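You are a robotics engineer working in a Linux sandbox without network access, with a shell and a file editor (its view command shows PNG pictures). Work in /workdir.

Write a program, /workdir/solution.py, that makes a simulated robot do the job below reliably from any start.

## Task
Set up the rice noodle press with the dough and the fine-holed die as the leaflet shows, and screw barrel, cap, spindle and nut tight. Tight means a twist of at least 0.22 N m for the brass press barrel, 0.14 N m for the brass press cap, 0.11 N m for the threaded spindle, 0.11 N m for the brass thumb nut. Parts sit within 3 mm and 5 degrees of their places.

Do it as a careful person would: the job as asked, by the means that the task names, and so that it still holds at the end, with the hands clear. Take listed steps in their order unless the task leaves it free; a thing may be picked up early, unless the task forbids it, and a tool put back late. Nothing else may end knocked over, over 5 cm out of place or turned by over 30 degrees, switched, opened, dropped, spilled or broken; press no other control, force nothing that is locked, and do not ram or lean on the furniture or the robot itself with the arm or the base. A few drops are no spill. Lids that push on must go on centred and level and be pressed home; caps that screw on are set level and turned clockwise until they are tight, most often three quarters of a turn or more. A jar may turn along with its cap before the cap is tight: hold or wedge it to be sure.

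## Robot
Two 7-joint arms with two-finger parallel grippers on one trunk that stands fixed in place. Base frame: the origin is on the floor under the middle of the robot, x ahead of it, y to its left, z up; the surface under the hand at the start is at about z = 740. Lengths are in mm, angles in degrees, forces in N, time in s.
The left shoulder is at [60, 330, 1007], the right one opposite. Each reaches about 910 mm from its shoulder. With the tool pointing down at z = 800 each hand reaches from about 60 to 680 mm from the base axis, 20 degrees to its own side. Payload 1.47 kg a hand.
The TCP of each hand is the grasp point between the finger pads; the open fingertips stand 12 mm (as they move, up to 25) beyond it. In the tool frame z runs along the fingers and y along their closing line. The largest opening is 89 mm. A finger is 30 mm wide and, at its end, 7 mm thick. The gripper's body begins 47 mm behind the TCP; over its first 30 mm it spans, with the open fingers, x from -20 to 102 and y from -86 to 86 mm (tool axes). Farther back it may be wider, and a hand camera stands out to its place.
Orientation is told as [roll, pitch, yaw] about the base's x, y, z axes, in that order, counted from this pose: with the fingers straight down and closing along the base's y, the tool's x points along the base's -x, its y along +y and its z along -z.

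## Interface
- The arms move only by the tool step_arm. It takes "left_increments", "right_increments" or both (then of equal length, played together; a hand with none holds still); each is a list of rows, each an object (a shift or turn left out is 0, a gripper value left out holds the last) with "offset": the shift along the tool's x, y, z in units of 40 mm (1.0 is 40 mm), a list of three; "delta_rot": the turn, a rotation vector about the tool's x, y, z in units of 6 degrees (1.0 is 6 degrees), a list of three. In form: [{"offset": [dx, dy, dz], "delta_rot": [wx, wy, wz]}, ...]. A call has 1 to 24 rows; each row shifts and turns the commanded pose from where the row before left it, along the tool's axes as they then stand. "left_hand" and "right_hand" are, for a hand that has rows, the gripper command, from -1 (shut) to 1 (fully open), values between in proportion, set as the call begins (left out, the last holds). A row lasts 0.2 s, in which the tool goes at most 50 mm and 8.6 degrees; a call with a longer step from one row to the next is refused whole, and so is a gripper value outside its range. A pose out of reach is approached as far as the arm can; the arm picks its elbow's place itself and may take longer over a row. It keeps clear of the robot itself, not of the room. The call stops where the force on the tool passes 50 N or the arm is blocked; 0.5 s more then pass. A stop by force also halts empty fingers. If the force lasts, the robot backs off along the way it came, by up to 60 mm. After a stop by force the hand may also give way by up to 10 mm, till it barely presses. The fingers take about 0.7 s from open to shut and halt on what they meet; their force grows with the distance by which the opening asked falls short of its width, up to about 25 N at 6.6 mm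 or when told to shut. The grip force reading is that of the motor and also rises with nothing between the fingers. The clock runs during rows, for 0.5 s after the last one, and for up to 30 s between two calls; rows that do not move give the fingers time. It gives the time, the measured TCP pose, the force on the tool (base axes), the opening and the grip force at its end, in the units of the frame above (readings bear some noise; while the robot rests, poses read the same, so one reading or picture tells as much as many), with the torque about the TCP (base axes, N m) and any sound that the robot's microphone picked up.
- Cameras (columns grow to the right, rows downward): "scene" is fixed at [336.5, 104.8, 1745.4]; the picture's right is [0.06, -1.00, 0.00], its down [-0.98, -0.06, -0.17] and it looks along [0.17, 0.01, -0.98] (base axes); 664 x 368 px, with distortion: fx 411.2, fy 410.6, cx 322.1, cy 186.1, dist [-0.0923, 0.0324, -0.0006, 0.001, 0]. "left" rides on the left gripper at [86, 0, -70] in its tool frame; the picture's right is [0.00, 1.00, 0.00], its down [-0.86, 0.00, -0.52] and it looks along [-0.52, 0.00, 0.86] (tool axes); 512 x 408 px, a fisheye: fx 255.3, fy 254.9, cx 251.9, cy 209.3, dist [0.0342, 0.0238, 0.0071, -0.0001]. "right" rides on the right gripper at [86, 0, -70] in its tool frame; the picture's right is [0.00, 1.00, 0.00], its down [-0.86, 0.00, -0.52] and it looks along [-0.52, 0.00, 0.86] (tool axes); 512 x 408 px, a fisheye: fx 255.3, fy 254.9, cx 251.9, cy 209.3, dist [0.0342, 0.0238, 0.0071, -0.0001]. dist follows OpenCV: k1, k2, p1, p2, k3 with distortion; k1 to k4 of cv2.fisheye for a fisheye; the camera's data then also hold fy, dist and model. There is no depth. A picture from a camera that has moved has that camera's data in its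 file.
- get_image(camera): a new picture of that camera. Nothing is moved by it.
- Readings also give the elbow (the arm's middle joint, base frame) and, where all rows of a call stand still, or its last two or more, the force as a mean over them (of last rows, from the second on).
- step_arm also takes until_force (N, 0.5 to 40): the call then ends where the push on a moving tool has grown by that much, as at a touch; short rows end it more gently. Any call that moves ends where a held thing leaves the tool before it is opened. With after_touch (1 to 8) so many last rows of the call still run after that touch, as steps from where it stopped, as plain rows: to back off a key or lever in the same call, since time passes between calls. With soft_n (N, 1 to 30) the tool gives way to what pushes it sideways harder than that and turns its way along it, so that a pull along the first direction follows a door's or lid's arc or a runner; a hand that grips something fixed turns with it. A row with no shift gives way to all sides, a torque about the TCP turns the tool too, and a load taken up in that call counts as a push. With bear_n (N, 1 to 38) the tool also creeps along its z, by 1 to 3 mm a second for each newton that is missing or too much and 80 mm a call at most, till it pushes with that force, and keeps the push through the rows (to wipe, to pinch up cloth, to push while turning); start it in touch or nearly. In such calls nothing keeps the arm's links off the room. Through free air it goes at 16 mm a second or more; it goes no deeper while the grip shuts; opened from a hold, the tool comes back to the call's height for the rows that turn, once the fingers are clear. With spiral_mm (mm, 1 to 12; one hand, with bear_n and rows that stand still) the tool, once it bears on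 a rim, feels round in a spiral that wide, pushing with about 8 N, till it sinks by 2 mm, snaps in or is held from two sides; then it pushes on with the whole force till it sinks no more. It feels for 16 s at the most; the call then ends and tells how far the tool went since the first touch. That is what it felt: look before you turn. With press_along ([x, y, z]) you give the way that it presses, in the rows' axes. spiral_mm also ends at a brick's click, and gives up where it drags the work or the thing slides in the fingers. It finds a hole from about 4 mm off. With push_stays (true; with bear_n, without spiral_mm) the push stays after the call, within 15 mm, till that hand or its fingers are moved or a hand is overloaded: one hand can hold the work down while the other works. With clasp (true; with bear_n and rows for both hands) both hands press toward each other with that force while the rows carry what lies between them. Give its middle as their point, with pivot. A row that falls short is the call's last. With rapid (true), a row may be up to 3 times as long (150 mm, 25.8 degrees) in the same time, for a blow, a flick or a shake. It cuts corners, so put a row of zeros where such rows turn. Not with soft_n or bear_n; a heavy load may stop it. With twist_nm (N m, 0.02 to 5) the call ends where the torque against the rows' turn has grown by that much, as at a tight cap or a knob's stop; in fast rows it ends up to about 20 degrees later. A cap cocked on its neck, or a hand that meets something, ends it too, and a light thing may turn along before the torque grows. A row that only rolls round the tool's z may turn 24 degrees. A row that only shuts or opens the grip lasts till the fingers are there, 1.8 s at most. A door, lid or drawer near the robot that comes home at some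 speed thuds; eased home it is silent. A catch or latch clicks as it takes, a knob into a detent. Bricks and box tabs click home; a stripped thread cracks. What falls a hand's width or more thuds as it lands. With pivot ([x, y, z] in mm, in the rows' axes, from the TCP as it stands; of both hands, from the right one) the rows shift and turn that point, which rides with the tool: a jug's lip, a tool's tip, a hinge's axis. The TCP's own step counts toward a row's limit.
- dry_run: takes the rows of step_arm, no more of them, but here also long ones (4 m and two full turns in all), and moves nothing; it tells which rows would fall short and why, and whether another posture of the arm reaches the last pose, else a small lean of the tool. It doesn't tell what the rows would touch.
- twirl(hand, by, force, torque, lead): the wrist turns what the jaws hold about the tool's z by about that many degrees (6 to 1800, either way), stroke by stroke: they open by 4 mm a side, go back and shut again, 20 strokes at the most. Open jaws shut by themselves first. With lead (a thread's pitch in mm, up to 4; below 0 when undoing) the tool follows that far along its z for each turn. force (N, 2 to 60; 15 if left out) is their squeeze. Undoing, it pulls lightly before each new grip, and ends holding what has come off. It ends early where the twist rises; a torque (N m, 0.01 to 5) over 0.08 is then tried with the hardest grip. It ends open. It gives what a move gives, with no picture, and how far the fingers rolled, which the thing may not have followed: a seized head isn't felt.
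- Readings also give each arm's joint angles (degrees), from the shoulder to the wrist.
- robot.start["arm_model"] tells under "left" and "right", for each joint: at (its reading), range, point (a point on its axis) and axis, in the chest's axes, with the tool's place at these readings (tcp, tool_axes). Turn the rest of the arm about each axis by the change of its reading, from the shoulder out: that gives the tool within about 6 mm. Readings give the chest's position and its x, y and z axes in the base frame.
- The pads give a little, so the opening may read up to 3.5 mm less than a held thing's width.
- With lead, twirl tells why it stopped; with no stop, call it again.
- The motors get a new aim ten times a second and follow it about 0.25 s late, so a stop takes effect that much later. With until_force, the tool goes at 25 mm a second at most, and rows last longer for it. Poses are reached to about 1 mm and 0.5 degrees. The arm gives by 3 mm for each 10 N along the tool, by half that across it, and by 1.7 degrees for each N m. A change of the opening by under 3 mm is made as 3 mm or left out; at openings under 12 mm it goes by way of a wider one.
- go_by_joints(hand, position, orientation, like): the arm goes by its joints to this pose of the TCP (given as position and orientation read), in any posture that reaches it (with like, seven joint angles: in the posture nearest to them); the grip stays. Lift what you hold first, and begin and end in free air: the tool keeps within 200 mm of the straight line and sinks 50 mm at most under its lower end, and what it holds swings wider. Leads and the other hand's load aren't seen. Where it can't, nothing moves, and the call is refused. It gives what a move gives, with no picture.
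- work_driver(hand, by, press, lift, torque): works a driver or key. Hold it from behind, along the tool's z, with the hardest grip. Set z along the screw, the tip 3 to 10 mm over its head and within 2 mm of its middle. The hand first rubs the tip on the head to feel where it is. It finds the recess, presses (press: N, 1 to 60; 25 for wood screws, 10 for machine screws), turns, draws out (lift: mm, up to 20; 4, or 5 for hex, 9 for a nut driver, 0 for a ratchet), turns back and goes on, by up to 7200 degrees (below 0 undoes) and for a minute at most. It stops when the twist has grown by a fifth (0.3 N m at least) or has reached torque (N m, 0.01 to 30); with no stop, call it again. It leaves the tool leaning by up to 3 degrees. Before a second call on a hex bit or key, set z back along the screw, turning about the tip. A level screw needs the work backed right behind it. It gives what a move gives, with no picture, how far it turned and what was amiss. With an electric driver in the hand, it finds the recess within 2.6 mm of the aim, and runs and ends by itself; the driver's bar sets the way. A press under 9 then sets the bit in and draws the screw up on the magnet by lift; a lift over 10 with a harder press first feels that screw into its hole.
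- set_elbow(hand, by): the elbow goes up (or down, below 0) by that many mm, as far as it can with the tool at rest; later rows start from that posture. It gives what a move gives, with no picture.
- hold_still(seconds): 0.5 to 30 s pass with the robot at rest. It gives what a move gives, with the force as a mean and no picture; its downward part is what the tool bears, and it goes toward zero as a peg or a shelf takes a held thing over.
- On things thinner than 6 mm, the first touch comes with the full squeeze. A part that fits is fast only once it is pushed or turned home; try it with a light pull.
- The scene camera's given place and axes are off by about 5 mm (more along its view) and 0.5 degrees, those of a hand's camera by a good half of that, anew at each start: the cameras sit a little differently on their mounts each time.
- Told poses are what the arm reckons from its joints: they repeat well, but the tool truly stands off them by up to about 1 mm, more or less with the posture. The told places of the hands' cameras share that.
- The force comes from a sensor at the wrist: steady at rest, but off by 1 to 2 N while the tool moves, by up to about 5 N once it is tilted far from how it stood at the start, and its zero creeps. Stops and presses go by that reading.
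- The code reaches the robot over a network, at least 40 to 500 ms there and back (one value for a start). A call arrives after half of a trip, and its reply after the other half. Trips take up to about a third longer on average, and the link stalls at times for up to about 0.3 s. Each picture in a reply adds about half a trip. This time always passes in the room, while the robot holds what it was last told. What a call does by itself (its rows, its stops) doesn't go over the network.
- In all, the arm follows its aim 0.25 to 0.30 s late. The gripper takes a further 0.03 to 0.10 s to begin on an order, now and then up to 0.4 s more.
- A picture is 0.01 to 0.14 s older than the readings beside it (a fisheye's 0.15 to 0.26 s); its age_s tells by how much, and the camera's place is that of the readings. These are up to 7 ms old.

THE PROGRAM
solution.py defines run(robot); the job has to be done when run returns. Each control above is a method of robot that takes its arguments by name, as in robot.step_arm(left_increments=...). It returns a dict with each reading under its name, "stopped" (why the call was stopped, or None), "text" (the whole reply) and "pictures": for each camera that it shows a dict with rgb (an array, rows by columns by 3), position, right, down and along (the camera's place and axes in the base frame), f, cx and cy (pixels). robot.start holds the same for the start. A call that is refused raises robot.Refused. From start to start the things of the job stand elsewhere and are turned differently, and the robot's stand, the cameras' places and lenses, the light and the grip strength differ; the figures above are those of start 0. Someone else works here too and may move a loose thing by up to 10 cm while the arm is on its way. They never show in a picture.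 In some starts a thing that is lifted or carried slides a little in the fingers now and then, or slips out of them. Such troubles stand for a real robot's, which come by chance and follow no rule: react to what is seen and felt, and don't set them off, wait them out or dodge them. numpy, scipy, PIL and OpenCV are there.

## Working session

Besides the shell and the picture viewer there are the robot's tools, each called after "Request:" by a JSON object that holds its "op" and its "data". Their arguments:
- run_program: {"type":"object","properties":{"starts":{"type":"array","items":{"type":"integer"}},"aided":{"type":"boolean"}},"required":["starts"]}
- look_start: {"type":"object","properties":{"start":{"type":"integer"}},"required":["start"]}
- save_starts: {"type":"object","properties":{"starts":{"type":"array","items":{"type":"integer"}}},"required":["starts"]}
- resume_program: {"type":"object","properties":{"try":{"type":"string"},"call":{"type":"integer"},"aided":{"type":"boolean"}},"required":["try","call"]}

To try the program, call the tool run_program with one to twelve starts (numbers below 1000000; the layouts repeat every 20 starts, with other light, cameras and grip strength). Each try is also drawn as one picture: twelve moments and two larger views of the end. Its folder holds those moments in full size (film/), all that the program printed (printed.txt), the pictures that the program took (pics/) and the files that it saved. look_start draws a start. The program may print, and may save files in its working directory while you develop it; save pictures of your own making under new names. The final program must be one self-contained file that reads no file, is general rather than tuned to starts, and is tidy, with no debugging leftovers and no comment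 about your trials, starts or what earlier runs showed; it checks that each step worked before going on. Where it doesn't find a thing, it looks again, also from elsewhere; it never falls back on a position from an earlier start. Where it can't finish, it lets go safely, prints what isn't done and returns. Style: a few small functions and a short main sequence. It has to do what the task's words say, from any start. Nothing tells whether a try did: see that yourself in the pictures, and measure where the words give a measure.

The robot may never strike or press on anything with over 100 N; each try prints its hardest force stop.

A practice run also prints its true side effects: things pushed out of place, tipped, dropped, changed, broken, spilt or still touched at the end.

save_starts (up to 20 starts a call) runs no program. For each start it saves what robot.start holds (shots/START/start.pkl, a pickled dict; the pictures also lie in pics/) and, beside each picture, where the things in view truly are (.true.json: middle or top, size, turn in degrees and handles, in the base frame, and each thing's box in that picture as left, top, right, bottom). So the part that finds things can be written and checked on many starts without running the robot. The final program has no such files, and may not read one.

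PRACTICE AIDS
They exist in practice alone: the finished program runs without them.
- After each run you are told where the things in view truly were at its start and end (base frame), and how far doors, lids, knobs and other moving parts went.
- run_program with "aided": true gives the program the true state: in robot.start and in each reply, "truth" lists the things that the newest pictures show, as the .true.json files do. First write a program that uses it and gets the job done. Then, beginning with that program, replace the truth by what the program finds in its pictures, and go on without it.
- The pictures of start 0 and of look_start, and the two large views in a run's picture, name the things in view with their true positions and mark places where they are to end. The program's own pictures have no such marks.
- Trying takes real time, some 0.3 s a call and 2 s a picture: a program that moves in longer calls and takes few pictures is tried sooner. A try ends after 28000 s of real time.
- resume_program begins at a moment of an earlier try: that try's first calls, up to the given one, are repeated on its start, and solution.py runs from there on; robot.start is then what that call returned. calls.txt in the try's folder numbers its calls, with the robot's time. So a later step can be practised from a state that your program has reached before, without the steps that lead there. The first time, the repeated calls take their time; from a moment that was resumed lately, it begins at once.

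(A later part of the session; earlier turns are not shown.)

```bash
cd /workdir; sed -n 1,480p dev/main.py
```

```text
"""Sets up the rice noodle press: fine die, barrel, dough, piston, cap, spindle, crank and nut.

Lengths are in mm and angles in degrees, in the base frame with heights counted from the table.
"""
import copy
import itertools
from collections import namedtuple
from contextlib import suppress

import cv2
import numpy as np
from numpy.linalg import norm
from scipy.optimize import least_squares
from scipy.signal import fftconvolve
from scipy.spatial.transform import Rotation

UP = np.array([0.0, 0.0, 1.0])
FLAT = 1 - UP
TABLE = 740 * UP
TABLE_TINT = np.array([1.07, 1, 0.85])
LEVEL = np.eye(3)
DOWN = np.diag([-1.0, 1.0, -1.0])
STILL = np.zeros(6)
WIDEST, LEEWAY, WRIST_RANGE, REACH = 89, 18, 150, 644
LEANS = range(-24, 25, 12)
CAMERA_AT = np.array([86, 0, -70])
CAMERA_AXES = np.array([[0, 1, 0], [-0.8556, 0, -0.5177], [-0.5177, 0, 0.8556]])
CELL = 1.5
GRID = np.mgrid[210:870:CELL, -400:400:CELL, 0:1][..., 0].transpose(1, 2, 0)
CONVINCING = 0.26
SCATTER = np.vstack([STILL, np.random.default_rng(0).normal(size=(250, 6))])

Pose = namedtuple("Pose", "at axes score", defaults=(LEVEL, 0.0))

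# A shape stands on its origin: drums (radius, bottom, top) that show so many lines along them, holes from
# above and hollows from below (radius, height), level polylines (corners, height) and a wire hoop (radius,
# height, wire radius).
Shape = namedtuple("Shape", "drums holes hollows lines hoop ribs drums_at", defaults=((), (), (), None, 2, 0 * UP))
STAND = Shape([(34.45, 79, 93.6)], [(27.45, 93.6)], hoop=(69.2, 29.9, 4.25))
HUB = (55, 7), (19, 7.3), (9, 13), (-9, 13), (-13, 9), (-13, -9), (-9, -13), (9, -13), (19, -7.3), (55, -7)
LEVER = (81, -5), (81, 5), (79, 7), *HUB[1:-1], (79, -7)
SQUARE_HOLE = (4.85, -4.85), (4.85, 4.85), (-4.85, 4.85), (-4.85, -4.85), (4.85, -4.85)
KNOB = [(72 + 9 * np.cos(angle), 9 * np.sin(angle)) for angle in np.linspace(0, 2 * np.pi, 11)]

# Heights of a part's underside: rest (as laid out), entry (where it meets the press or is let go) and
# seat (fitted). It is gripped across width with the fingertips at pinch above its underside.
# A threaded part takes so many turns from entry to seat and is tight at twist (N m).
Part = namedtuple("Part", "shape brass width pinch rest entry seat turns twist", defaults=(0, 0))
PARTS = {
    "die": Part(Shape([(25.6, 0, 3)]), True, 51, -1.2, 22, 95.2, 80),
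    "barrel": Part(Shape([(26.2, 2, 78), (25.4, 87, 90)], [(23.2, 90)]), True, 52, 50, 0, 89, 83, 3, 0.22),
    "dough": Part(Shape([(20.1, 3, 52)]), False, 41, 39, 4, 136, 83),
    "piston": Part(Shape([(21.8, 0, 10), (9.7, 10, 29.7)]), False, 20, 17, 0, 157.5, 138),
    "cap": Part(Shape([(29.4, 0, 15.7), (14.5, 17, 34)], [(5.9, 32)]), True, 60, 3, 0, 167.4, 161, 3, 0.14),
    "spindle": Part(Shape([(5.6, 27, 62), (12, 62, 76), (2.8, 86, 97)]), False, 24, 54, 8, 186.3, 168, 3, 0.11),
    "crank": Part(Shape([], lines=[(HUB, 10), (SQUARE_HOLE, 10)]), True, 24, 1.5, 0, 253, 244.4),
    "nut": Part(Shape([(12.6, 2, 14.8)], [(3.1, 14.8)]), True, 25, 6, 0, 260.7, 254.4, 6, 0.11),
}

# A fallen part shows its whole shape, with a match above sure. It rests upright or at one of some
# tilts (roll, pitch), and is then gripped across width with the fingers no nearer its top than pinch.
Fallen = namedtuple("Fallen", "shape sure width pinch tilts")
FALLEN = {
    "die": Fallen(PARTS["die"].shape, 0.5, 51, 10, []),
    "barrel": Fallen(Shape([(25.4, 0, 90)], [(23.2, 90)], [(23.2, 0)]), 0.35, 52, 50, [(90, 0)]),
    "dough": Fallen(Shape([(19.8, 1.5, 53)]), 0.35, 41, 36, [(90, 0)]),
    "piston": Fallen(PARTS["piston"].shape, 0.26, 44, 16, [(123, 0)]),
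    "cap": Fallen(PARTS["cap"].shape._replace(hollows=[(26, 0)]), 0.4, 60, 20, [(129, 0), (180, 0)]),
    "spindle": Fallen(Shape([(3, 0, 62), (11.5, 62, 76), (4, 76, 85), (2.6, 85, 97)]), 0.2, 12, 46, [(84, 0)]),
    "crank": Fallen(Shape([(9, 12, 48)], lines=[(LEVER, 0), (LEVER, 10)], drums_at=np.array([72, 0, 0])),
                    0.36, 18, 50, [(90, 2), (-90, 2), (123, -15), (-123, -15), (180, -30)]),
    "nut": Fallen(Shape([(9, 0, 4), (12.4, 4, 14.8)], [(3.1, 14.8)], [(3.1, 0)], ribs=5),
                  0.21, 25, 8, [(90, 0), (180, 0)]),
}


class Trouble(Exception):
    """A step did not go as it should."""


# ---------------------------------------------------------------- geometry

def turn(vector):
    return Rotation.from_rotvec(vector, degrees=True).as_matrix()


def turn_between(axes, other):
    return Rotation.from_matrix(axes.T @ other).as_rotvec(degrees=True)


def heading(vector):
    return np.degrees(np.arctan2(vector[1], vector[0]))


def bearing(axes):
    """How far a tool is turned about the vertical, leaving aside how it leans."""
    return heading([axes[1, 1] - axes[0, 0], -axes[1, 0] - axes[0, 1]])


def wrapped(angle, period=360):
    return (angle + period / 2) % period - period / 2


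def apart(places, other):
    return norm((places - other)[..., :2], axis=-1)


def shifted(pose, shift):
    return Pose(pose.at + shift, pose.axes)


def at_least(pose, height):
    return shifted(pose, max(height - pose.at[2], 0) * UP)


def top_of(shape):
    return max(piece[-1] for piece in (*shape.drums, *shape.lines))


def hull(shape):
    """Points all round a shape, and the middle of them."""
    rims = [arc(radius, height)[:, :3] + shape.drums_at for radius, *ends in shape.drums for height in ends]
    points = np.vstack(rims + [(*corner, height) for corners, height in shape.lines for corner in corners])
    return points, (points.min(0) + points.max(0)) / 2


def toppled(pose):
    return pose.axes[2, 2] < 0.75


def fingertip(width):
    """How far the fingertips stand beyond the TCP at an opening."""
    return np.sqrt(55**2 - (width / 2 - 9) ** 2) - 30


# ---------------------------------------------------------------- seeing

def sample(image, pixels):
    """Reads an image at pixels given as column + i * row."""
    spots = np.stack([pixels.real, pixels.imag], -1).astype(np.float32).reshape(-1, pixels.shape[-1], 2)
    return cv2.remap(image, spots, None, cv2.INTER_LINEAR).reshape(pixels.shape + image.shape[2:])


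def edge_field(rgb):
    """Edges of evened-out contrast, as complex numbers with twice the angle of their normal."""
    red, green, blue = cv2.split(cv2.GaussianBlur(rgb, (0, 0), 0.8))
    channels = (red + green + blue) / 3, 1.5 * (green - blue), 1.5 * (red - green)
    edges = sum((cv2.Scharr(c, -1, 1, 0) + 1j * cv2.Scharr(c, -1, 0, 1)) ** 2 for c in channels) / 1024
    strength = np.sqrt(abs(edges)) + 1e-6
    return edges / (2 * strength * (cv2.GaussianBlur(strength, (0, 0), 3) + 0.02))


class View:
    """A hand camera's picture with the place that it was taken from."""

    def __init__(self, picture, tool, width, mount, white):
        self.picture, self.tool = picture, tool
        self.remount(mount)
        rgb = picture["rgb"].astype(np.float32)
        self.rgb = np.float32(rgb / white * white.mean() / (np.median(rgb[:260]) + 1))
        edges = edge_field(self.rgb)
        self.edges = np.dstack([edges.real, edges.imag]).astype(np.float32)
        self.seen = np.zeros(rgb.shape[:2], np.float32)
        cv2.circle(self.seen, (round(picture["cx"]), round(picture["cy"])), 277, 1, -1)
        self.seen[:4] = self.seen[-55:] = self.seen[:, :4] = self.seen[:, -4:] = 0
        self.blank_fingers(width)

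    def remount(self, mount):
        """Places the camera, off its nominal mount by a shift and a turn in its own axes."""
        nominal = CAMERA_AXES @ self.tool.axes.T
        self.eye = self.tool.at + self.tool.axes @ CAMERA_AT + mount[:3] @ nominal
        self.axes = turn(mount[3:]) @ nominal

    def blurred(self):
        view = copy.copy(self)
        view.edges = cv2.GaussianBlur(self.edges, (0, 0), 1.8)
        return view

    def pixels(self, points):
        lens = self.picture
        x, y, z = np.moveaxis((points - self.eye) @ self.axes.T, -1, 0)
        off_axis = np.hypot(x, y) + 1e-9
        angle = np.arctan2(off_axis, z)
        scale = angle * np.polyval([*lens["dist"][::-1], 1], angle**2) / off_axis
        return lens["cx"] + lens["f"] * scale * x + 1j * (lens["cy"] + lens["fy"] * scale * y)

    def blank(self, corners):
        """Leaves out what a convex thing hides."""
        spots = self.pixels(corners)
        border = cv2.convexHull(np.int32([spots.real, spots.imag]).T)
        cv2.fillConvexPoly(self.seen, border, 0)
        cv2.polylines(self.seen, [border], True, 0, 6)

    def blank_fingers(self, width):
        end = fingertip(width)
        finger = (0, end), (8, end), (22, end - 45), (0, end - 45)
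        links = (0, end - 45), (24, end - 45), (45, -50), (0, -50)
        for side, section in itertools.product((-1, 1), (finger, links)):
            corners = np.array([(x, side * (width / 2 + y), z) for x in (-15, 15) for y, z in section])
            self.blank(self.tool.at + corners @ self.tool.axes.T)

    def shows(self, points):
        return sample(self.seen, self.pixels(points)) > 0.9

    def glares(self, points):
        return np.median(sample(self.picture["rgb"], self.pixels(points))) > 210

    def edge_match(self, points, tangents):
        spots = self.pixels(points)
        along = self.pixels(points + tangents) - spots
        along = (along / abs(along)) ** 2
        edges = sample(self.edges, spots)
        return -edges[..., 0] * along.real - edges[..., 1] * along.imag


def arc(radius, height, middle=0.0, half=np.pi):
    """Points on a level arc, each with its tangent."""
    count = int(4 + half * min(radius, 26) / 1.5)
    angle = middle + half * ((2 * np.arange(count) + 1) / count - 1)
    outward = np.c_[np.cos(angle), np.sin(angle), 0 * angle]
    return np.c_[radius * outward + height * UP, np.cross(UP, outward)]


def line(start, end):
    """Points on a line, each with its tangent."""
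    way = np.subtract(end, start)
    points = np.linspace(start, end, int(norm(way) / 3) + 5)[1:-1]
    return np.c_[points, 0 * points + way / norm(way)]


def hidden(points, eye, drums):
    """Which points lie behind one of the drums."""
    covered = np.zeros(len(points), bool)
    ray = eye - points
    nearest = -(points * ray)[:, :2].sum(1) / ((ray[:, :2] ** 2).sum(1) + 1e-9)
    for radius, bottom, top in drums:
        first, last = np.sort([np.maximum((z - points[:, 2]) / ray[:, 2], 0) for z in (bottom, top)], 0)
        passing = points + np.clip(nearest, first, last)[:, None] * ray
        covered |= (last * abs(ray[:, 2]) > 2.5) & (apart(passing, 0) < radius - 0.2)
    return covered


def drum_edges(radius, bottom, top, ribs, eye):
    near, far = (top, bottom) if eye[2] > bottom else (bottom, top)
    facing, half = np.arctan2(eye[1], eye[0]), np.arccos(radius / max(apart(eye, 0), radius))
    yield arc(radius, near, facing, half) if bottom < eye[2] < top else arc(radius, near)
    if half and top > bottom + 3:
        yield arc(radius, far, facing, half)
        for angle in np.linspace(facing - half, facing + half, ribs):
            x, y = radius * np.cos(angle), radius * np.sin(angle)
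            yield line([x, y, bottom], [x, y, top])


def outline(shape, eye):
    """Points and tangents of the edges of a shape that show from an eye, in the shape's frame."""
    axis = shape.drums_at
    edges = [arc(radius, height) for radius, height in shape.holes if eye[2] > height]
    edges += [arc(radius, height) for radius, height in shape.hollows if eye[2] < 0]
    for drum in shape.drums:
        edges += [edge + np.r_[axis, 0, 0, 0] for edge in drum_edges(*drum, shape.ribs, eye - axis)]
    for corners, height in shape.lines:
        for start, end in itertools.pairwise(np.r_[corner, height] for corner in corners):
            if (eye[2] > height) == (height > 0) or np.cross(end - start, eye - start)[2] < 0:
                edges.append(line(start, end))
    if shape.hoop:
        radius, height, wire = shape.hoop
        middle, tangent = np.hsplit(arc(radius, height), 2)
        across = np.cross(tangent, eye - middle)
        across *= wire / norm(across, axis=1)[:, None]
        edges += [np.c_[middle + across, tangent], np.c_[middle - across, tangent]]
    edges = np.vstack(edges)
    return edges[~hidden(edges[:, :3] - axis, eye - axis, shape.drums)]


def best_move(views, shape, pose, moves):
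    """Of these shifts and turns of a pose, in its own axes, the one whose outline lies best on the views' edges."""
    places, axes = pose.at + moves[:, :3] @ pose.axes.T, pose.axes @ turn(moves[:, 3:])
    total, count = -1e-6 * abs(moves).sum(1), 0
    for view in views:
        edges = outline(shape, (view.eye - pose.at) @ pose.axes)
        edges = edges[view.shows(pose.at + edges[:, :3] @ pose.axes.T)]
        if len(edges):
            points, tangents = (half @ axes.transpose(0, 2, 1) for half in np.hsplit(edges, 2))
            total += view.edge_match(places[:, None] + points, tangents).sum(1)
            count += len(edges)
    best = np.argmax(total)
    return Pose(places[best], axes[best], total[best] / (count + 10))


def fit(views, shape, pose, x=0, y=0, z=0, tilt=0, yaw=0):
    """The pose that matches the views best, sought so far along and about a pose's axes."""
    for scale in (1, 0.4, 0.15, 0.05):
        steps = (np.linspace(-span, span, 9) * scale if span else [0] for span in (x, y, z, 0, tilt, yaw))
        pose = best_move(views, shape, pose, np.array(list(itertools.product(*steps))))
    return pose


def plane_edges(views, height):
    """The edges that the views show on a level plane over the table."""
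    total, count = 0, 0.2
    for view in views:
        spots = view.pixels(GRID + height * UP)
        seen = sample(view.seen, spots)
        total, count = total + seen * edge_field(sample(view.rgb, spots)), count + seen
    return total / count


def search(views, shape, height, near=None):
    """The likeliest poses of an upright shape at a height, anywhere or near a place."""
    edges = outline(shape, 1e5 * UP)
    levels = edges[:, 2].round()
    planes = {level: plane_edges(views, height + level) for level in set(levels)}
    yaws = np.arange(0, 360, 6 if shape.lines else 360)
    votes = np.zeros((len(yaws), *GRID.shape[:2]), np.float32)
    for (index, yaw), level in itertools.product(enumerate(yaws), planes):
        points, tangents = (half @ turn(yaw * UP).T for half in np.hsplit(edges[levels == level], 2))
        kernel = np.zeros((101, 101), np.complex64)
        np.add.at(kernel, tuple(np.int32(50.5 - points.T[:2] / CELL)), (tangents[:, 0] + 1j * tangents[:, 1]) ** 2)
        votes[index] += fftconvolve(planes[level], kernel, "same").real
    best, best_yaw = votes.max(0) * (near is None or apart(GRID, near) < 140), yaws[votes.argmax(0)]
    guesses = [Pose(GRID[peak] + height * UP, turn(best_yaw[peak] * UP)) for peak in peaks(best, 1)[:8]]
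    return ranked(fit(views, shape, guess, 2, 2, yaw=4 if shape.lines else 0) for guess in guesses)


def peaks(image, least):
    found = zip(*np.nonzero((image == cv2.dilate(image, np.ones((21, 21)))) & (image > least)))
    return sorted(found, key=lambda peak: -image[peak])


def ranked(poses, least=CONVINCING):
    return sorted((pose for pose in poses if pose.score > least), key=lambda pose: -pose.score)


def new_spots(before, after, brass, far):
    """Places short of far where something of brass, or else of no colour, has turned up between two sets of views."""
    cells, votes, count = GRID + 12 * UP, 0, 0.5
    for pair in zip(before, after):
        old, new = (np.log(cv2.GaussianBlur(sample(view.rgb, view.pixels(cells)), (0, 0), 1.2) + 0.05) for view in pair)
        seen = pair[0].shows(cells) & pair[1].shows(cells) & (cells[..., 0] < far)
        changed = (norm(np.diff(new - old), axis=2) > 0.08) | ((new - old).mean(2) > 0.25)
        alike = np.diff(new)[..., 1] < -0.5 if brass else norm(np.diff(new), axis=2) < 0.1
        votes, count = votes + (seen & changed & alike), count + seen
    return [GRID[peak] for peak in peaks(cv2.GaussianBlur((votes / count) ** 2, (0, 0), 7), 0.02)[:8]]


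def refine(views, shape, pose, floor, spreads, tilting):
    """Shifts and turns a pose above a floor, ever less widely, to match the views."""
    points, middle = hull(shape)
    swing = 75 / norm(points - middle, axis=1).max()
    for index, spread in enumerate(spreads):
        shifts, turns = np.hsplit(spread * np.roll(SCATTER, index, 1), 2)
        turns = swing * turns * [tilting, tilting, 1] @ pose.axes
        axes = pose.axes @ turn(turns)
        shifts += (pose.axes - axes) @ middle
        shifts[:, 2] = np.maximum(shifts[:, 2], floor - pose.at[2] - (axes[:, 2] @ points.T).min(1))
        pose = best_move(views, shape, pose, np.c_[shifts @ pose.axes, turns])
    return pose


def resting_near(views, fallen, spot):
    """The likeliest pose of a part at rest near a spot: flat, unless it clearly leans on something."""
    shape, blurred, guesses = fallen.shape, [view.blurred() for view in views], []
    points, middle = hull(shape)
    span = 45 if shape.lines else 25
    shifts = np.mgrid[-span:span:4.4, -span:span:4.4, 0:25:12].reshape(3, -1).T
    for roll, pitch in [(0, 0), *fallen.tilts]:
        for yaw in range(0, 360, 10 if roll % 180 or shape.lines else 360):
            axes = Rotation.from_euler("xyz", (roll, pitch, yaw), degrees=True).as_matrix()
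            pose = Pose(spot - axes @ middle * FLAT - min(points @ axes[2]) * UP, axes)
            guesses.append(best_move(blurred, shape, pose, np.c_[shifts @ axes, 0 * shifts]))
    found = []
    for guess, tilting in itertools.product(ranked(guesses, -1)[:8], (False, True)):
        pose = refine(blurred, shape, guess, spot[2], (5, 4, 3, 2), tilting)
        pose = refine(views, shape, pose, spot[2], np.geomspace(1.5, 0.2, 6), tilting)
        found.append(pose._replace(score=pose.score - 0.04 * tilting))
    return max(found, key=lambda pose: pose.score)


def colours(views, points):
    """The colours in which the views show points, and one plain white so that there always are some."""
    return np.vstack([[1, 1, 1], *(sample(view.rgb, view.pixels(points))[view.shows(points)] for view in views)])


def colour_fits(views, part, pose):
    """Whether the views show brass or its glare, or else no colour at all, where a part would stand."""
    inside = outline(part.shape, 1e5 * UP)[:, :3] * [0.8, 0.8, 1]
    if toppled(pose) and not part.brass:
        inside = np.vstack([arc(0.7 * radius, (low + high) / 2)[:, :3] for radius, low, high in part.shape.drums])
    points = pose.at + inside @ pose.axes.T
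    red, green, blue = colours(views, points).T + 0.05
    if part.brass:
        washed_out = pose.score > 2 * CONVINCING and all(view.glares(points) for view in views)
        return washed_out or np.percentile(1 - blue / green, 75) > 0.25 and np.median(red / green) > 0.9
    return abs(np.median(1 - blue / green)) < 0.12 and abs(np.median(1 - green / red)) < 0.15


def fine_holes(views, pose):
    """The most small dark holes that a view shows toward the rim of a die."""
    x, y = np.mgrid[-24:24:0.5, -24:24:0.5]
    counts = []
    for view in views:
        face = pose.at + np.dstack([x, y, 0 * x + 3])
        shade = sample(view.rgb[..., 1], view.pixels(face))
        dips = cv2.GaussianBlur(shade, (0, 0), 1) / cv2.GaussianBlur(shade + 0.01, (0, 0), 4)
        holes = (dips == cv2.erode(dips, np.ones((9, 9)))) & (dips < 0.95)
        counts.append(np.sum(holes & view.shows(face) & (abs(np.hypot(x, y) - 17) < 4.5)))
    return max(counts)


def looks_like(views, name, pose):
    return colour_fits(views, PARTS[name], pose) and (name != "die" or fine_holes(views, pose) > 12)


def solve_mount(views, stand):
    """The camera's mounting error from views of the bare stand, and how badly it explains them."""
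    rings = (STAND._replace(hoop=None), 90), (Shape([], hoop=STAND.hoop), 30)

    def misfit(unknown, sightings):
        errors = [unknown[:6] / [30, 30, 60, 3, 3, 3]]
        for view, height, seen in sightings:
            view.remount(unknown[:6])
            error = view.axes @ (np.r_[unknown[6:], height] - view.eye) - seen
            errors.append((error - 0.7 * seen * (seen @ error) / (seen @ seen)) * 200 / norm(seen))
        return np.concatenate(errors)

    guess = np.r_[STILL, stand[:2]]
    for span in (8, 3, 1.5):
        sightings = []
        for view, (shape, height) in itertools.product(views, rings):
            view.remount(guess[:6])
            found = fit([view], shape, Pose(np.r_[guess[6:], 0]), span, span, span)
            sightings.append((view, height, view.axes @ (found.at + height * UP - view.eye)))
        guess = least_squares(misfit, guess, loss="soft_l1", f_scale=0.3, args=[sightings]).x
    return guess[:6], np.percentile(abs(misfit(guess, sightings)), 80)


def bare_table(view, middle):
    """The mask of the pixels that show plain table, which is what most of those around a place do."""
    shades = np.log(cv2.GaussianBlur(view.rgb, (0, 0), 1.5) + 0.05)
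    hues = np.diff(shades)
    cells = GRID[::8, ::8]
    usual = np.median(sample(hues, view.pixels(cells))[(apart(cells, middle) < 220) & view.shows(cells)], 0)
    plain = (norm(hues - usual, axis=2) < 0.06) & (np.hypot(*np.gradient(shades[..., 1])) < 0.03)
    return cv2.morphologyEx(view.seen * plain, cv2.MORPH_OPEN, np.ones((5, 5)))


def map_clutter(views, middle):
    """Posts (x, y, top, radius) that fill the space through which no view shows bare table."""
    cells = GRID[::8, ::8].reshape(-1, 3)
    levels = cells + np.arange(0, 160, 10)[:, None, None] * UP
    free = np.any([sample(bare_table(view, middle), view.pixels(levels)) > 0.9 for view in views], 0)
    tops = 10 * np.cumprod(~free, 0).sum(0)
    low, high = np.percentile(cells[free[0]], [0.5, 99.5], axis=0)
    beside_table = np.any((cells < low) | (cells > high), 1)
    tops[beside_table] = 50
    return np.c_[cells[:, :2], tops, 0 * tops + 6][tops > 0]


# ---------------------------------------------------------------- moving

class Arm:
    """One arm with its latest readings. Its wrist angle counts anticlockwise from above."""

    def __init__(self, robot, hand):
        self.robot, self.hand, self.side = robot, hand, 1 if hand == "left" else -1
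        self.shoulder = np.add(robot.start["chest position"], robot.start["arm_model"][hand]["point"][0]) - TABLE
        self.mount, self.white = STILL, np.ones(3)
        self.read(robot.start)

    def read(self, reply):
        own = {name.removeprefix(f"{self.hand}_"): value for name, value in reply.items()}
        self.at = own["position"] - TABLE
        self.axes = Rotation.from_euler("xyz", own["orientation"], degrees=True).as_matrix() @ DOWN
        self.wrist = self.side * own["joint angles"][6]
        self.load, self.twist = -own["contact_force"][2], own["ft_torque"][2]
        self.width, self.squeeze, self.stopped = own["grip_width"], own["gripper_force"], own["stopped"]

    def step(self, rows, opening=None, **options):
        """Plays rows of a shift and a turn in the tool's axes; tells why they were stopped, if so."""
        if opening is not None:
```

```bash
cd /workdir; sed -n 480,900p dev/main.py
```

```text
        if opening is not None:
            options[f"{self.hand}_hand"] = 2 * min(opening / WIDEST, 1) - 1
        rows = [{"offset": (row[:3] / 40).tolist(), "delta_rot": (row[3:] / 6).tolist()} for row in rows]
        for first in range(0, len(rows), 24):
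            self.read(self.robot.step_arm(**{f"{self.hand}_increments": rows[first:first + 24]}, **options))
            if self.stopped:
                break
        return self.stopped

    def grip(self, opening):
        self.step([STILL], opening)

    def grip_softly(self, opening):
        """Closes on something soft, anew if the fingers do not come to rest at the opening."""
        for tries_left in (2, 1, 0):
            widths = []
            while len(widths) < 3 or len(widths) < 9 and np.ptp(widths[-3:]) > 0.55:
                self.grip(None if widths else opening)
                widths.append(self.width)
            if not tries_left or len(widths) < 9 and self.width < opening + 1.4:
                return
            self.grip(opening + 12)

    def holds(self, width):
        return -10 < self.width - width < 3 and self.squeeze > 0.5

    def look(self):
        self.step([STILL])
        picture = self.robot.get_image(camera=self.hand)["pictures"][self.hand]
        return View(picture, Pose(self.at, self.axes), self.width, self.mount, self.white)

    def wrist_at(self, pose):
        now, then = (bearing(tool.axes) - heading(tool.at - self.shoulder) for tool in (self, pose))
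        return wrapped(self.wrist + then - now)

    def pointing_down(self, at, wrist):
        return Pose(at, turn((wrist - self.wrist_at(Pose(at, DOWN))) * UP) @ DOWN)

    def parked(self):
        return self.pointing_down(np.array([400, 450 * self.side, 350]), np.clip(self.wrist, -120, 120))

    def stretch(self, pose):
        """How far the wrist joint would be from the shoulder."""
        x, y, z = (pose.at - self.shoulder) @ pose.axes
        return np.hypot(np.hypot(x, y) - 76.3, z - 246.6)

    def within_reach(self, pose):
        inward = (self.shoulder - pose.at) * FLAT / apart(self.shoulder, pose.at)
        for _ in range(4):
            pose = shifted(pose, max(self.stretch(pose) - REACH, 0) * inward)
        return pose

    def between(self, start, goal, pace):
        """Poses up to a goal, turning the way that keeps the wrist in its range."""
        first, last = (self.wrist_at(pose) + heading(pose.at - self.shoulder) for pose in (start, goal))
        way, swing = goal.at - start.at, (last - first) * UP
        lean = turn_between(turn(swing) @ start.axes, goal.axes)
        shares = np.linspace(0, 1, 2 + int(max(norm(way) / pace, (norm(swing) + norm(lean)) / 8.5)))[1:]
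        return [Pose(start.at + share * way, turn(share * swing) @ start.axes @ turn(share * lean)) for share in shares]

    def move(self, *goals, pace=38, **options):
        """Goes through poses at so many mm a row, as near as the reach allows."""
        legs = itertools.pairwise([self, *goals])
        poses = [self] + [self.within_reach(pose) for start, goal in legs for pose in self.between(start, goal, pace)]
        rows = [np.r_[(b.at - a.at) @ a.axes, turn_between(a.axes, b.axes)] for a, b in itertools.pairwise(poses)]
        return self.step(rows, **options)

    def raise_elbow(self):
        """Lifts the forearm clear of the work, as the elbow sinks inward when the wrist turns far."""
        with suppress(self.robot.Refused):
            self.read(self.robot.set_elbow(hand=self.hand, by=300))

    def unwind(self, goal):
        """Gets to a pose in another posture: by the joints, or else by drawing the arm in and raising its elbow."""
        place, angles = goal.at + TABLE, Rotation.from_matrix(goal.axes @ DOWN).as_euler("xyz", degrees=True)
        try:
            self.read(self.robot.go_by_joints(hand=self.hand, position=place.tolist(), orientation=angles.tolist()))
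        except self.robot.Refused:
            self.move(self.parked())
            self.raise_elbow()
            self.move(goal)

    def settle(self, goal, within=0.35):
        """Goes to a pose nearby and corrects until it is met closely."""
        if self.move(goal):
            raise Trouble(self.stopped)
        for _ in range(5):
            if apart(goal.at, self.at) < within and abs(goal.at[2] - self.at[2]) < 0.7:
                return
            miss = np.r_[(goal.at - self.at) @ self.axes, turn_between(self.axes, goal.axes)]
            self.step([0.65 * miss, STILL])
        if norm(goal.at - self.at) > 2.5:
            raise Trouble("the hand does not get to its place")

    def lower(self, depth, pace=2.5, force=4):
        """Goes down until something is touched; tells whether it was."""
        return self.move(shifted(self, -depth * UP), pace=pace, until_force=force)

    def roll(self, angle, pace=24, **options):
        """Turns clockwise about the tool's axis at so many degrees a row; tells how far it got."""
        before, count = bearing(self.axes), 1 + int(abs(angle) / pace)
        self.step([np.r_[0, 0, 0, 0, 0, angle / count]] * count, **options)
        return wrapped(before - bearing(self.axes) - angle / 2) + angle / 2

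    def balls(self, pose, opening):
        """Balls (x, y, z, radius) that cover the hand and the forearm, with the elbow raised or sunk."""
        half, end = opening / 2, fingertip(opening)
        finger = (9, half + 4, end - 4, 6), (-9, half + 4, end - 4, 6), (0, half + 10, end - 30, 15)
        body = (0, half + 25, -40, 17), (0, 66, -69, 22), (0, 25, -69, 22), (0, 30, -115, 45)
        hand = np.array([(x, side * y, z, radius) for x, y, z, radius in finger + body for side in (-1, 1)]
                        + [(86, 0, -75, 22), (50, 0, -85, 15), (0, 0, -180, 45), (0, 0, -247, 45)])
        wrist = pose.at - 247 * pose.axes[:, 2]
        inward = (self.shoulder - wrist) * FLAT / apart(self.shoulder, wrist)
        outward = self.side * np.cross(inward, UP)
        forearm = [(*wrist + (76 + along) * inward + swing, 72) for along in (0, 70, 140, 210)
                   for swing in (along / 3 * UP + 25 * outward, along / 8 * UP - along / 3 * outward)]
        return np.vstack([np.c_[pose.at + hand[:, :3] @ pose.axes.T, hand[:, 3]], forearm])


def gaps(balls, posts):
    """Each ball's distance from the nearest post."""
    beside = np.maximum(apart(balls[:, None], posts) - posts[:, 3], 0)
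    above = np.maximum(balls[:, None, 2] - posts[:, 2], 0)
    return np.hypot(beside, above).min(1, initial=1000) - balls[:, 3]


class Bench:
    """The two arms and what is known of the things before them."""

    def __init__(self, robot):
        self.arms = [Arm(robot, "left"), Arm(robot, "right")]
        self.press, self.leg_yaw, self.fitted = None, 0, []
        self.places, self.clutter, self.first_views, self.blocked = {}, None, [], []

    def other(self, arm):
        return self.arms[arm is self.arms[0]]

    def nearest_arm(self, place):
        return min(self.arms, key=lambda arm: apart(arm.shoulder, place))

    def posts(self, without, fitted):
        """The stand and the other parts as posts (x, y, top, radius), with these parts fitted."""
        posts = [(*self.press[:2], 35, 75), (*self.press[:2], 94, 36)]
        posts += [(*spot + 6 * UP, 11) for spot in self.press + legs(self.leg_yaw)]
        for name in self.places.keys() - {without}:
            at = self.press + PARTS[name].seat * UP if name in fitted else self.places[name].at
            posts += [(*at + top * UP, radius + 2) for radius, _, top in PARTS[name].shape.drums]
            if name == "crank" and (name in self.fitted or name not in fitted):
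                lever = (0, 0, 10), (20, 0, 10), (40, 0, 10), (60, 0, 10), (72, 0, 50)
                posts += [(*at + self.places[name].axes @ spot, 12) for spot in lever]
            elif name == "crank":  # Which way it will point is not known yet.
                posts.append((*at + 50 * UP, 50))
        return np.array(posts)

    def travel(self, arm, goal, opening=None, overhang=25):
        """Sends the other arm aside, then crosses above everything and comes down at the goal."""
        if abs(self.other(arm).at[1]) < 400:
            self.park(self.other(arm))
        self.cross(arm, goal, opening, overhang)

    def park(self, arm):
        self.cross(arm, arm.parked(), None, 25)

    def cross(self, arm, goal, opening, overhang):
        height = skyline(self.fitted) + overhang + 20
        over = arm.within_reach(at_least(goal, height))
        if arm.at[2] < height - 10 and arm.move(at_least(arm, height)) or arm.move(over, opening=opening):
            raise Trouble(arm.stopped)
        if norm(arm.at - over.at) > 8 or norm(turn_between(arm.axes, over.axes)) > 8:
            arm.unwind(over)
        if goal.at[2] < height - 1 and arm.move(at_least(goal, height), goal, pace=15, until_force=8):
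            self.blocked.append(goal)
            raise Trouble(arm.stopped)


def press_shape(fitted):
    """The outside of the press with the parts fitted so far."""
    outer = [PARTS[name] for name in fitted if PARTS[name].turns]
    drums = [(radius, part.seat + low, part.seat + high) for part in outer for radius, low, high in part.shape.drums]
    holes = [(radius, part.seat + height) for part in outer for radius, height in part.shape.holes]
    return STAND._replace(drums=STAND.drums + drums, holes=STAND.holes + holes)


def legs(yaw):
    """Points along the three legs of the stand, from its middle."""
    leg = np.array([(46, 0, 80), (58, 0, 76), (64, 0, 55), (74, 0, 8)])
    return np.vstack([leg @ turn((yaw + third) * UP).T for third in (0, 120, 240)])


def skyline(fitted):
    """The height of the tallest thing on the table."""
    return 300 if "crank" in fitted else max(top_of(press_shape(fitted)), 140)


# ---------------------------------------------------------------- finding things

def look_round(bench, arm, wrist=-WRIST_RANGE):
    """Views of the table from high on an arm's own side."""
    views = []
    for x in (600, 430):
        place = np.array([x, 150 * arm.side, max(250, skyline(bench.fitted) + 45)])
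        bench.travel(arm, arm.pointing_down(place, wrist * arm.side), WIDEST)
        views.append(arm.look())
    return views


def fresh_views(bench):
    """Yields one set of views of the whole table after another, each from other sides."""
    for wrist in (-WRIST_RANGE, 110, 0):
        yield [view for arm in bench.arms for view in look_round(bench, arm, wrist)]


def spot_press(bench, views):
    """Notes where the views show the press; tells whether they do."""
    shape = press_shape(bench.fitted)
    found = [] if bench.press is None else [fit(views, shape, Pose(bench.press), 5, 5)]
    if not found or found[0].score < 1.5 * CONVINCING:
        found = ranked(found + search(views, shape, 0, bench.press))
    if found:
        bench.press = found[0].at
        bench.leg_yaw = min(range(0, 120, 4), key=lambda yaw: colours(views, bench.press + legs(yaw)).mean())
    return bool(found)


def spot_part(bench, views, name):
    """Notes where the views show a loose part, near where it was if that is known; tells whether they do."""
    part, was, others = PARTS[name], bench.places.pop(name, None), bench.posts(name, bench.fitted)
    found = [pose for height in {part.rest, 0} for pose in search(views, part.shape, height, was and was.at)
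             if apart(others[:, :3], pose.at).min() > 25]
    found += ranked([fit(views, part.shape, was, 4, 4)] if was else [])
    found = [pose for pose in found if looks_like(views, name, pose)]
    if found:
        expected = was.at[2] if was else part.rest
        bench.places[name] = max(found, key=lambda pose: pose.score + 0.08 * (abs(pose.at[2] - expected) < 2))
    return bool(found)


def look_closely(bench, place):
    """Views of a place from three sides, from as low as there is room."""
    arm, posts, views = bench.nearest_arm(place), np.vstack([bench.posts(None, bench.fitted), bench.clutter]), []
    for wrist in (-120, 0, 120):
        shifts = itertools.product(range(85, 500, 10), (0, -35, 35), (0, -35, 35))
        tools = (arm.within_reach(arm.pointing_down(place + [x, y, z], wrist)) for z, x, y in shifts)
        bench.travel(arm, next(tool for tool in tools if gaps(arm.balls(tool, WIDEST), posts).min() > 22), WIDEST)
        views.append(arm.look())
    return views


def spot_fallen(bench, views, name):
    """Notes how a part lies that has fallen on the table or the press since the survey; tells whether it has."""
    part, fallen, leads = PARTS[name], FALLEN[name], []
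    on_press = bench.press + max(part.entry - 2, top_of(press_shape(bench.fitted)) - 12) * UP
    leaflet = [x for x, _, top, _ in bench.clutter if top > 150 and x > bench.press[0]] or GRID.max()
    for spot in [on_press, *new_spots(bench.first_views, views, part.brass, np.percentile(leaflet, 15))]:
        guess = resting_near(views, fallen, spot)
        novelty = guess.score - fit(bench.first_views, fallen.shape, guess, 1.5, 1.5, 1.5).score
        leads.append((novelty, spot[2], guess.at + guess.axes @ hull(fallen.shape)[1]))
    for novelty, floor, middle in sorted(leads, key=lambda lead: -lead[0])[:4]:
        if novelty < 0.05:
            break
        close = look_closely(bench, middle)
        pose = resting_near(close, fallen, middle * FLAT + floor * UP)
        if pose.score > fallen.sure and looks_like(close, name, pose):
            bench.places[name] = pose
            return True
    return False


def find_press(bench, *first_views):
    if not any(spot_press(bench, views) for views in itertools.chain(first_views, fresh_views(bench))):
        raise Trouble("the press is nowhere to be seen")


def find_part(bench, name):
    if not any(spot_fallen(bench, views, name) or spot_part(bench, views, name) for views in fresh_views(bench)):
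        raise Trouble(f"the {name} is nowhere to be seen")


def calibrate(bench, arm):
    """Learns how a hand's camera sits by looking at the stand from several sides; gives the views."""
    bench.travel(arm, arm.pointing_down(bench.press + 190 * UP, 120 * arm.side), WIDEST)
    views = [arm.look()]
    arm.white = np.median(views[0].picture["rgb"][:260], (0, 1)) / TABLE_TINT
    for wrist, height in ((120, 125), (0, 125), (0, 190), (-120, 190), (-120, 125)):
        arm.move(arm.pointing_down(bench.press + height * UP, wrist * arm.side))
        views.append(arm.look())
    mount, misfit = solve_mount(views, bench.press)
    stand = fit(views, STAND, Pose(bench.press), 8, 8)
    if misfit > 0.5 or min(fit([view], STAND, stand).score for view in views) < CONVINCING:
        raise Trouble("the views of the stand disagree")
    arm.mount, bench.press = mount, stand.at
    return views


def survey(bench):
    """Finds the stand, the parts and the clutter around them."""
    find_press(bench, [arm.look() for arm in bench.arms])
    close, wide = [], bench.first_views
    for arm in bench.arms:
        close += persist(calibrate, bench, arm)
        wide += look_round(bench, arm)
    bench.clutter = map_clutter(close + wide, bench.press)
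    for name in PARTS:
        spot_part(bench, wide, name) or spot_part(bench, close, name)


# ---------------------------------------------------------------- fetching parts

Grasp = namedtuple("Grasp", "cost room arm tool lean place")


class Hold:
    """A part in a hand, with its pose in the tool's frame."""

    def __init__(self, name, grasp):
        self.name, self.part, self.arm, self.lean = name, PARTS[name], grasp.arm, grasp.lean
        self.origin = Pose(self.arm.at, grasp.tool.axes)
        self.note(grasp.place, self.origin)

    def note(self, pose, tool):
        self.offset, self.axes = (pose.at - tool.at) @ tool.axes * [1, 0, 1], tool.axes.T @ pose.axes

    def pose(self):
        return Pose(self.arm.at + self.arm.axes @ self.offset, self.arm.axes @ self.axes)

    def height(self):
        """The height of the part's underside, as long as it is held."""
        if not self.firm():
            raise Trouble(f"the {self.name} slipped out")
        return self.pose().at[2]

    def firm(self):
        return self.arm.holds(self.part.width)

    def upright_at(self, place, wrist):
        """The tool's pose that holds the part upright at a place."""
        axes = self.arm.pointing_down(place, wrist).axes
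        axes = turn(np.degrees(np.cross(axes @ self.axes @ UP, UP))) @ axes
        return Pose(place - axes @ self.offset, axes)

    def look(self):
        """Notes if the part has slid or drooped in the fingers; gives the view of what lies beyond it."""
        view, was, shape, droop = self.arm.look(), self.pose(), self.part.shape, 0
        if self.name == "crank":
            shape, droop = shape._replace(lines=[*shape.lines, (KNOB, 50), (KNOB[3:8], 10)]), 12
        now = fit([view], shape, Pose(was.at - 5 * UP, was.axes @ turn([0, droop, 0])), z=6, tilt=droop)
        slid = was.at[2] - now.at[2] > 2.5 or turn_between(was.axes, now.axes)[1] > 2.5
        if slid and now.score > 1.1 * fit([view], shape, was, z=1.2).score:
            self.note(now, self.arm)
        rims = [arc(radius, height) for radius, _, top in shape.drums for height in (0, top)]
        rims += [line([*corner, 0], [*corner, height]) for corners, height in shape.lines for corner in corners]
        view.blank(self.pose().at + np.vstack(rims)[:, :3] @ self.pose().axes.T)
        return view


def pinching(part, place, yaw, lean):
    """The tool's pose that pinches a part from its top, with the fingertips clear of the table."""
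    axes = place.axes @ turn(yaw * UP) @ turn([0, lean, 0]) @ DOWN
    tips = Pose(place.at + part.pinch * place.axes[:, 2], axes)
    return shifted(at_least(tips, 20 * abs(axes[2, 0]) - 0.3), -fingertip(part.width) * axes[:, 2])


def straddling(fallen, place, yaw, lean):
    """The tool's pose that grips a toppled part across its axis, camera away from its top; None at a wrong yaw."""
    axis = place.axes[:, 2]
    axes = turn((heading(axis) + yaw) * UP) @ turn([0, lean, 0]) @ DOWN
    x, y, z = axis @ axes
    if x > 0.1 or abs(y) > 0.1 or z < -0.26:
        return None
    across = axes[:, 2] - z * axis
    middle = fallen.shape.drums_at + (fallen.pinch - 15 * norm(across)) * UP
    tips = Pose(place.at + place.axes @ middle + 10 * across, axes)
    return shifted(at_least(tips, 2 + 15 * abs(axes[2, 0])), -fingertip(fallen.width) * axes[:, 2])


def upended(name, place):
    return Pose(place.at + 2 * place.axes @ hull(FALLEN[name].shape)[1], place.axes @ DOWN)


def either_end_up(name, place):
    """A part's pose, and the reversed one if both of its ends are alike."""
    return [place, upended(name, place)] if name in ("die", "barrel", "dough") else [place]


def reaches_press(bench, arm, name):
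    """Whether an arm can hold a part just clear of the press."""
    part, earlier = PARTS[name], list(PARTS)[:list(PARTS).index(name)]
    height = top_of(press_shape(earlier)) + 8 + part.pinch + fingertip(part.width)
    return arm.stretch(Pose(bench.press + height * UP, DOWN)) < REACH


def grasps(bench, name, place, fitted, arms, leans):
    """Yields the ways in which the arms can get at a part, with the room that each leaves."""
    part, gripping = (FALLEN[name], straddling) if toppled(place) else (PARTS[name], pinching)
    posts, distance = bench.posts(name, fitted), apart(bench.clutter[:, :3], place.at)
    clutter = bench.clutter[((distance > part.width / 2 + 25) | toppled(place)) & (distance < 170)]
    for arm, yaw, lean in itertools.product(arms, range(0, 360, 180 if part.shape.lines else 15), leans):
        tool = gripping(part, place, yaw, lean)
        if not tool or arm.stretch(shifted(tool, 40 * UP)) > REACH:
            continue
        if abs(arm.wrist_at(tool)) > WRIST_RANGE + 20 * toppled(place):
            continue
        way_in = [arm.within_reach(at_least(tool, height)) for height in np.linspace(0, skyline(fitted) + 45, 7)]
        balls = [arm.balls(pose, part.width + LEEWAY) for pose in way_in]
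        room = np.min([gaps(some, posts) for some in balls], 0)
        crowding = np.sum(np.maximum(30 - room, 0) ** 2) + np.sum(np.clip(12 - gaps(balls[0], clutter), 0, 25) ** 2)
        effort = 10 * abs(lean) + 0.2 * arm.stretch(tool) + (arm.wrist_at(tool) / 60) ** 4
        jaws = tool.axes[:, 1]
        blocked = sum(apart(tool.at, was.at) < 12 and abs(jaws @ was.axes[:, 1]) > 0.9 for was in bench.blocked)
        cost = crowding + effort + 2e4 * abs(jaws[2]) + 5e3 * blocked
        yield Grasp(cost, 0 if blocked else room.min(), arm, tool, lean, place)


def straight_grasp(bench, name, place, fitted):
    """The best roomy grasp from straight above by an arm that also reaches the press, if there is one."""
    arms = [arm for arm in bench.arms if reaches_press(bench, arm, name)]
    return cheapest(grasp for grasp in grasps(bench, name, place, fitted, arms, [0]) if grasp.room > 4)


def cheapest(choices):
    return min(choices, key=lambda grasp: grasp.cost, default=None)
```

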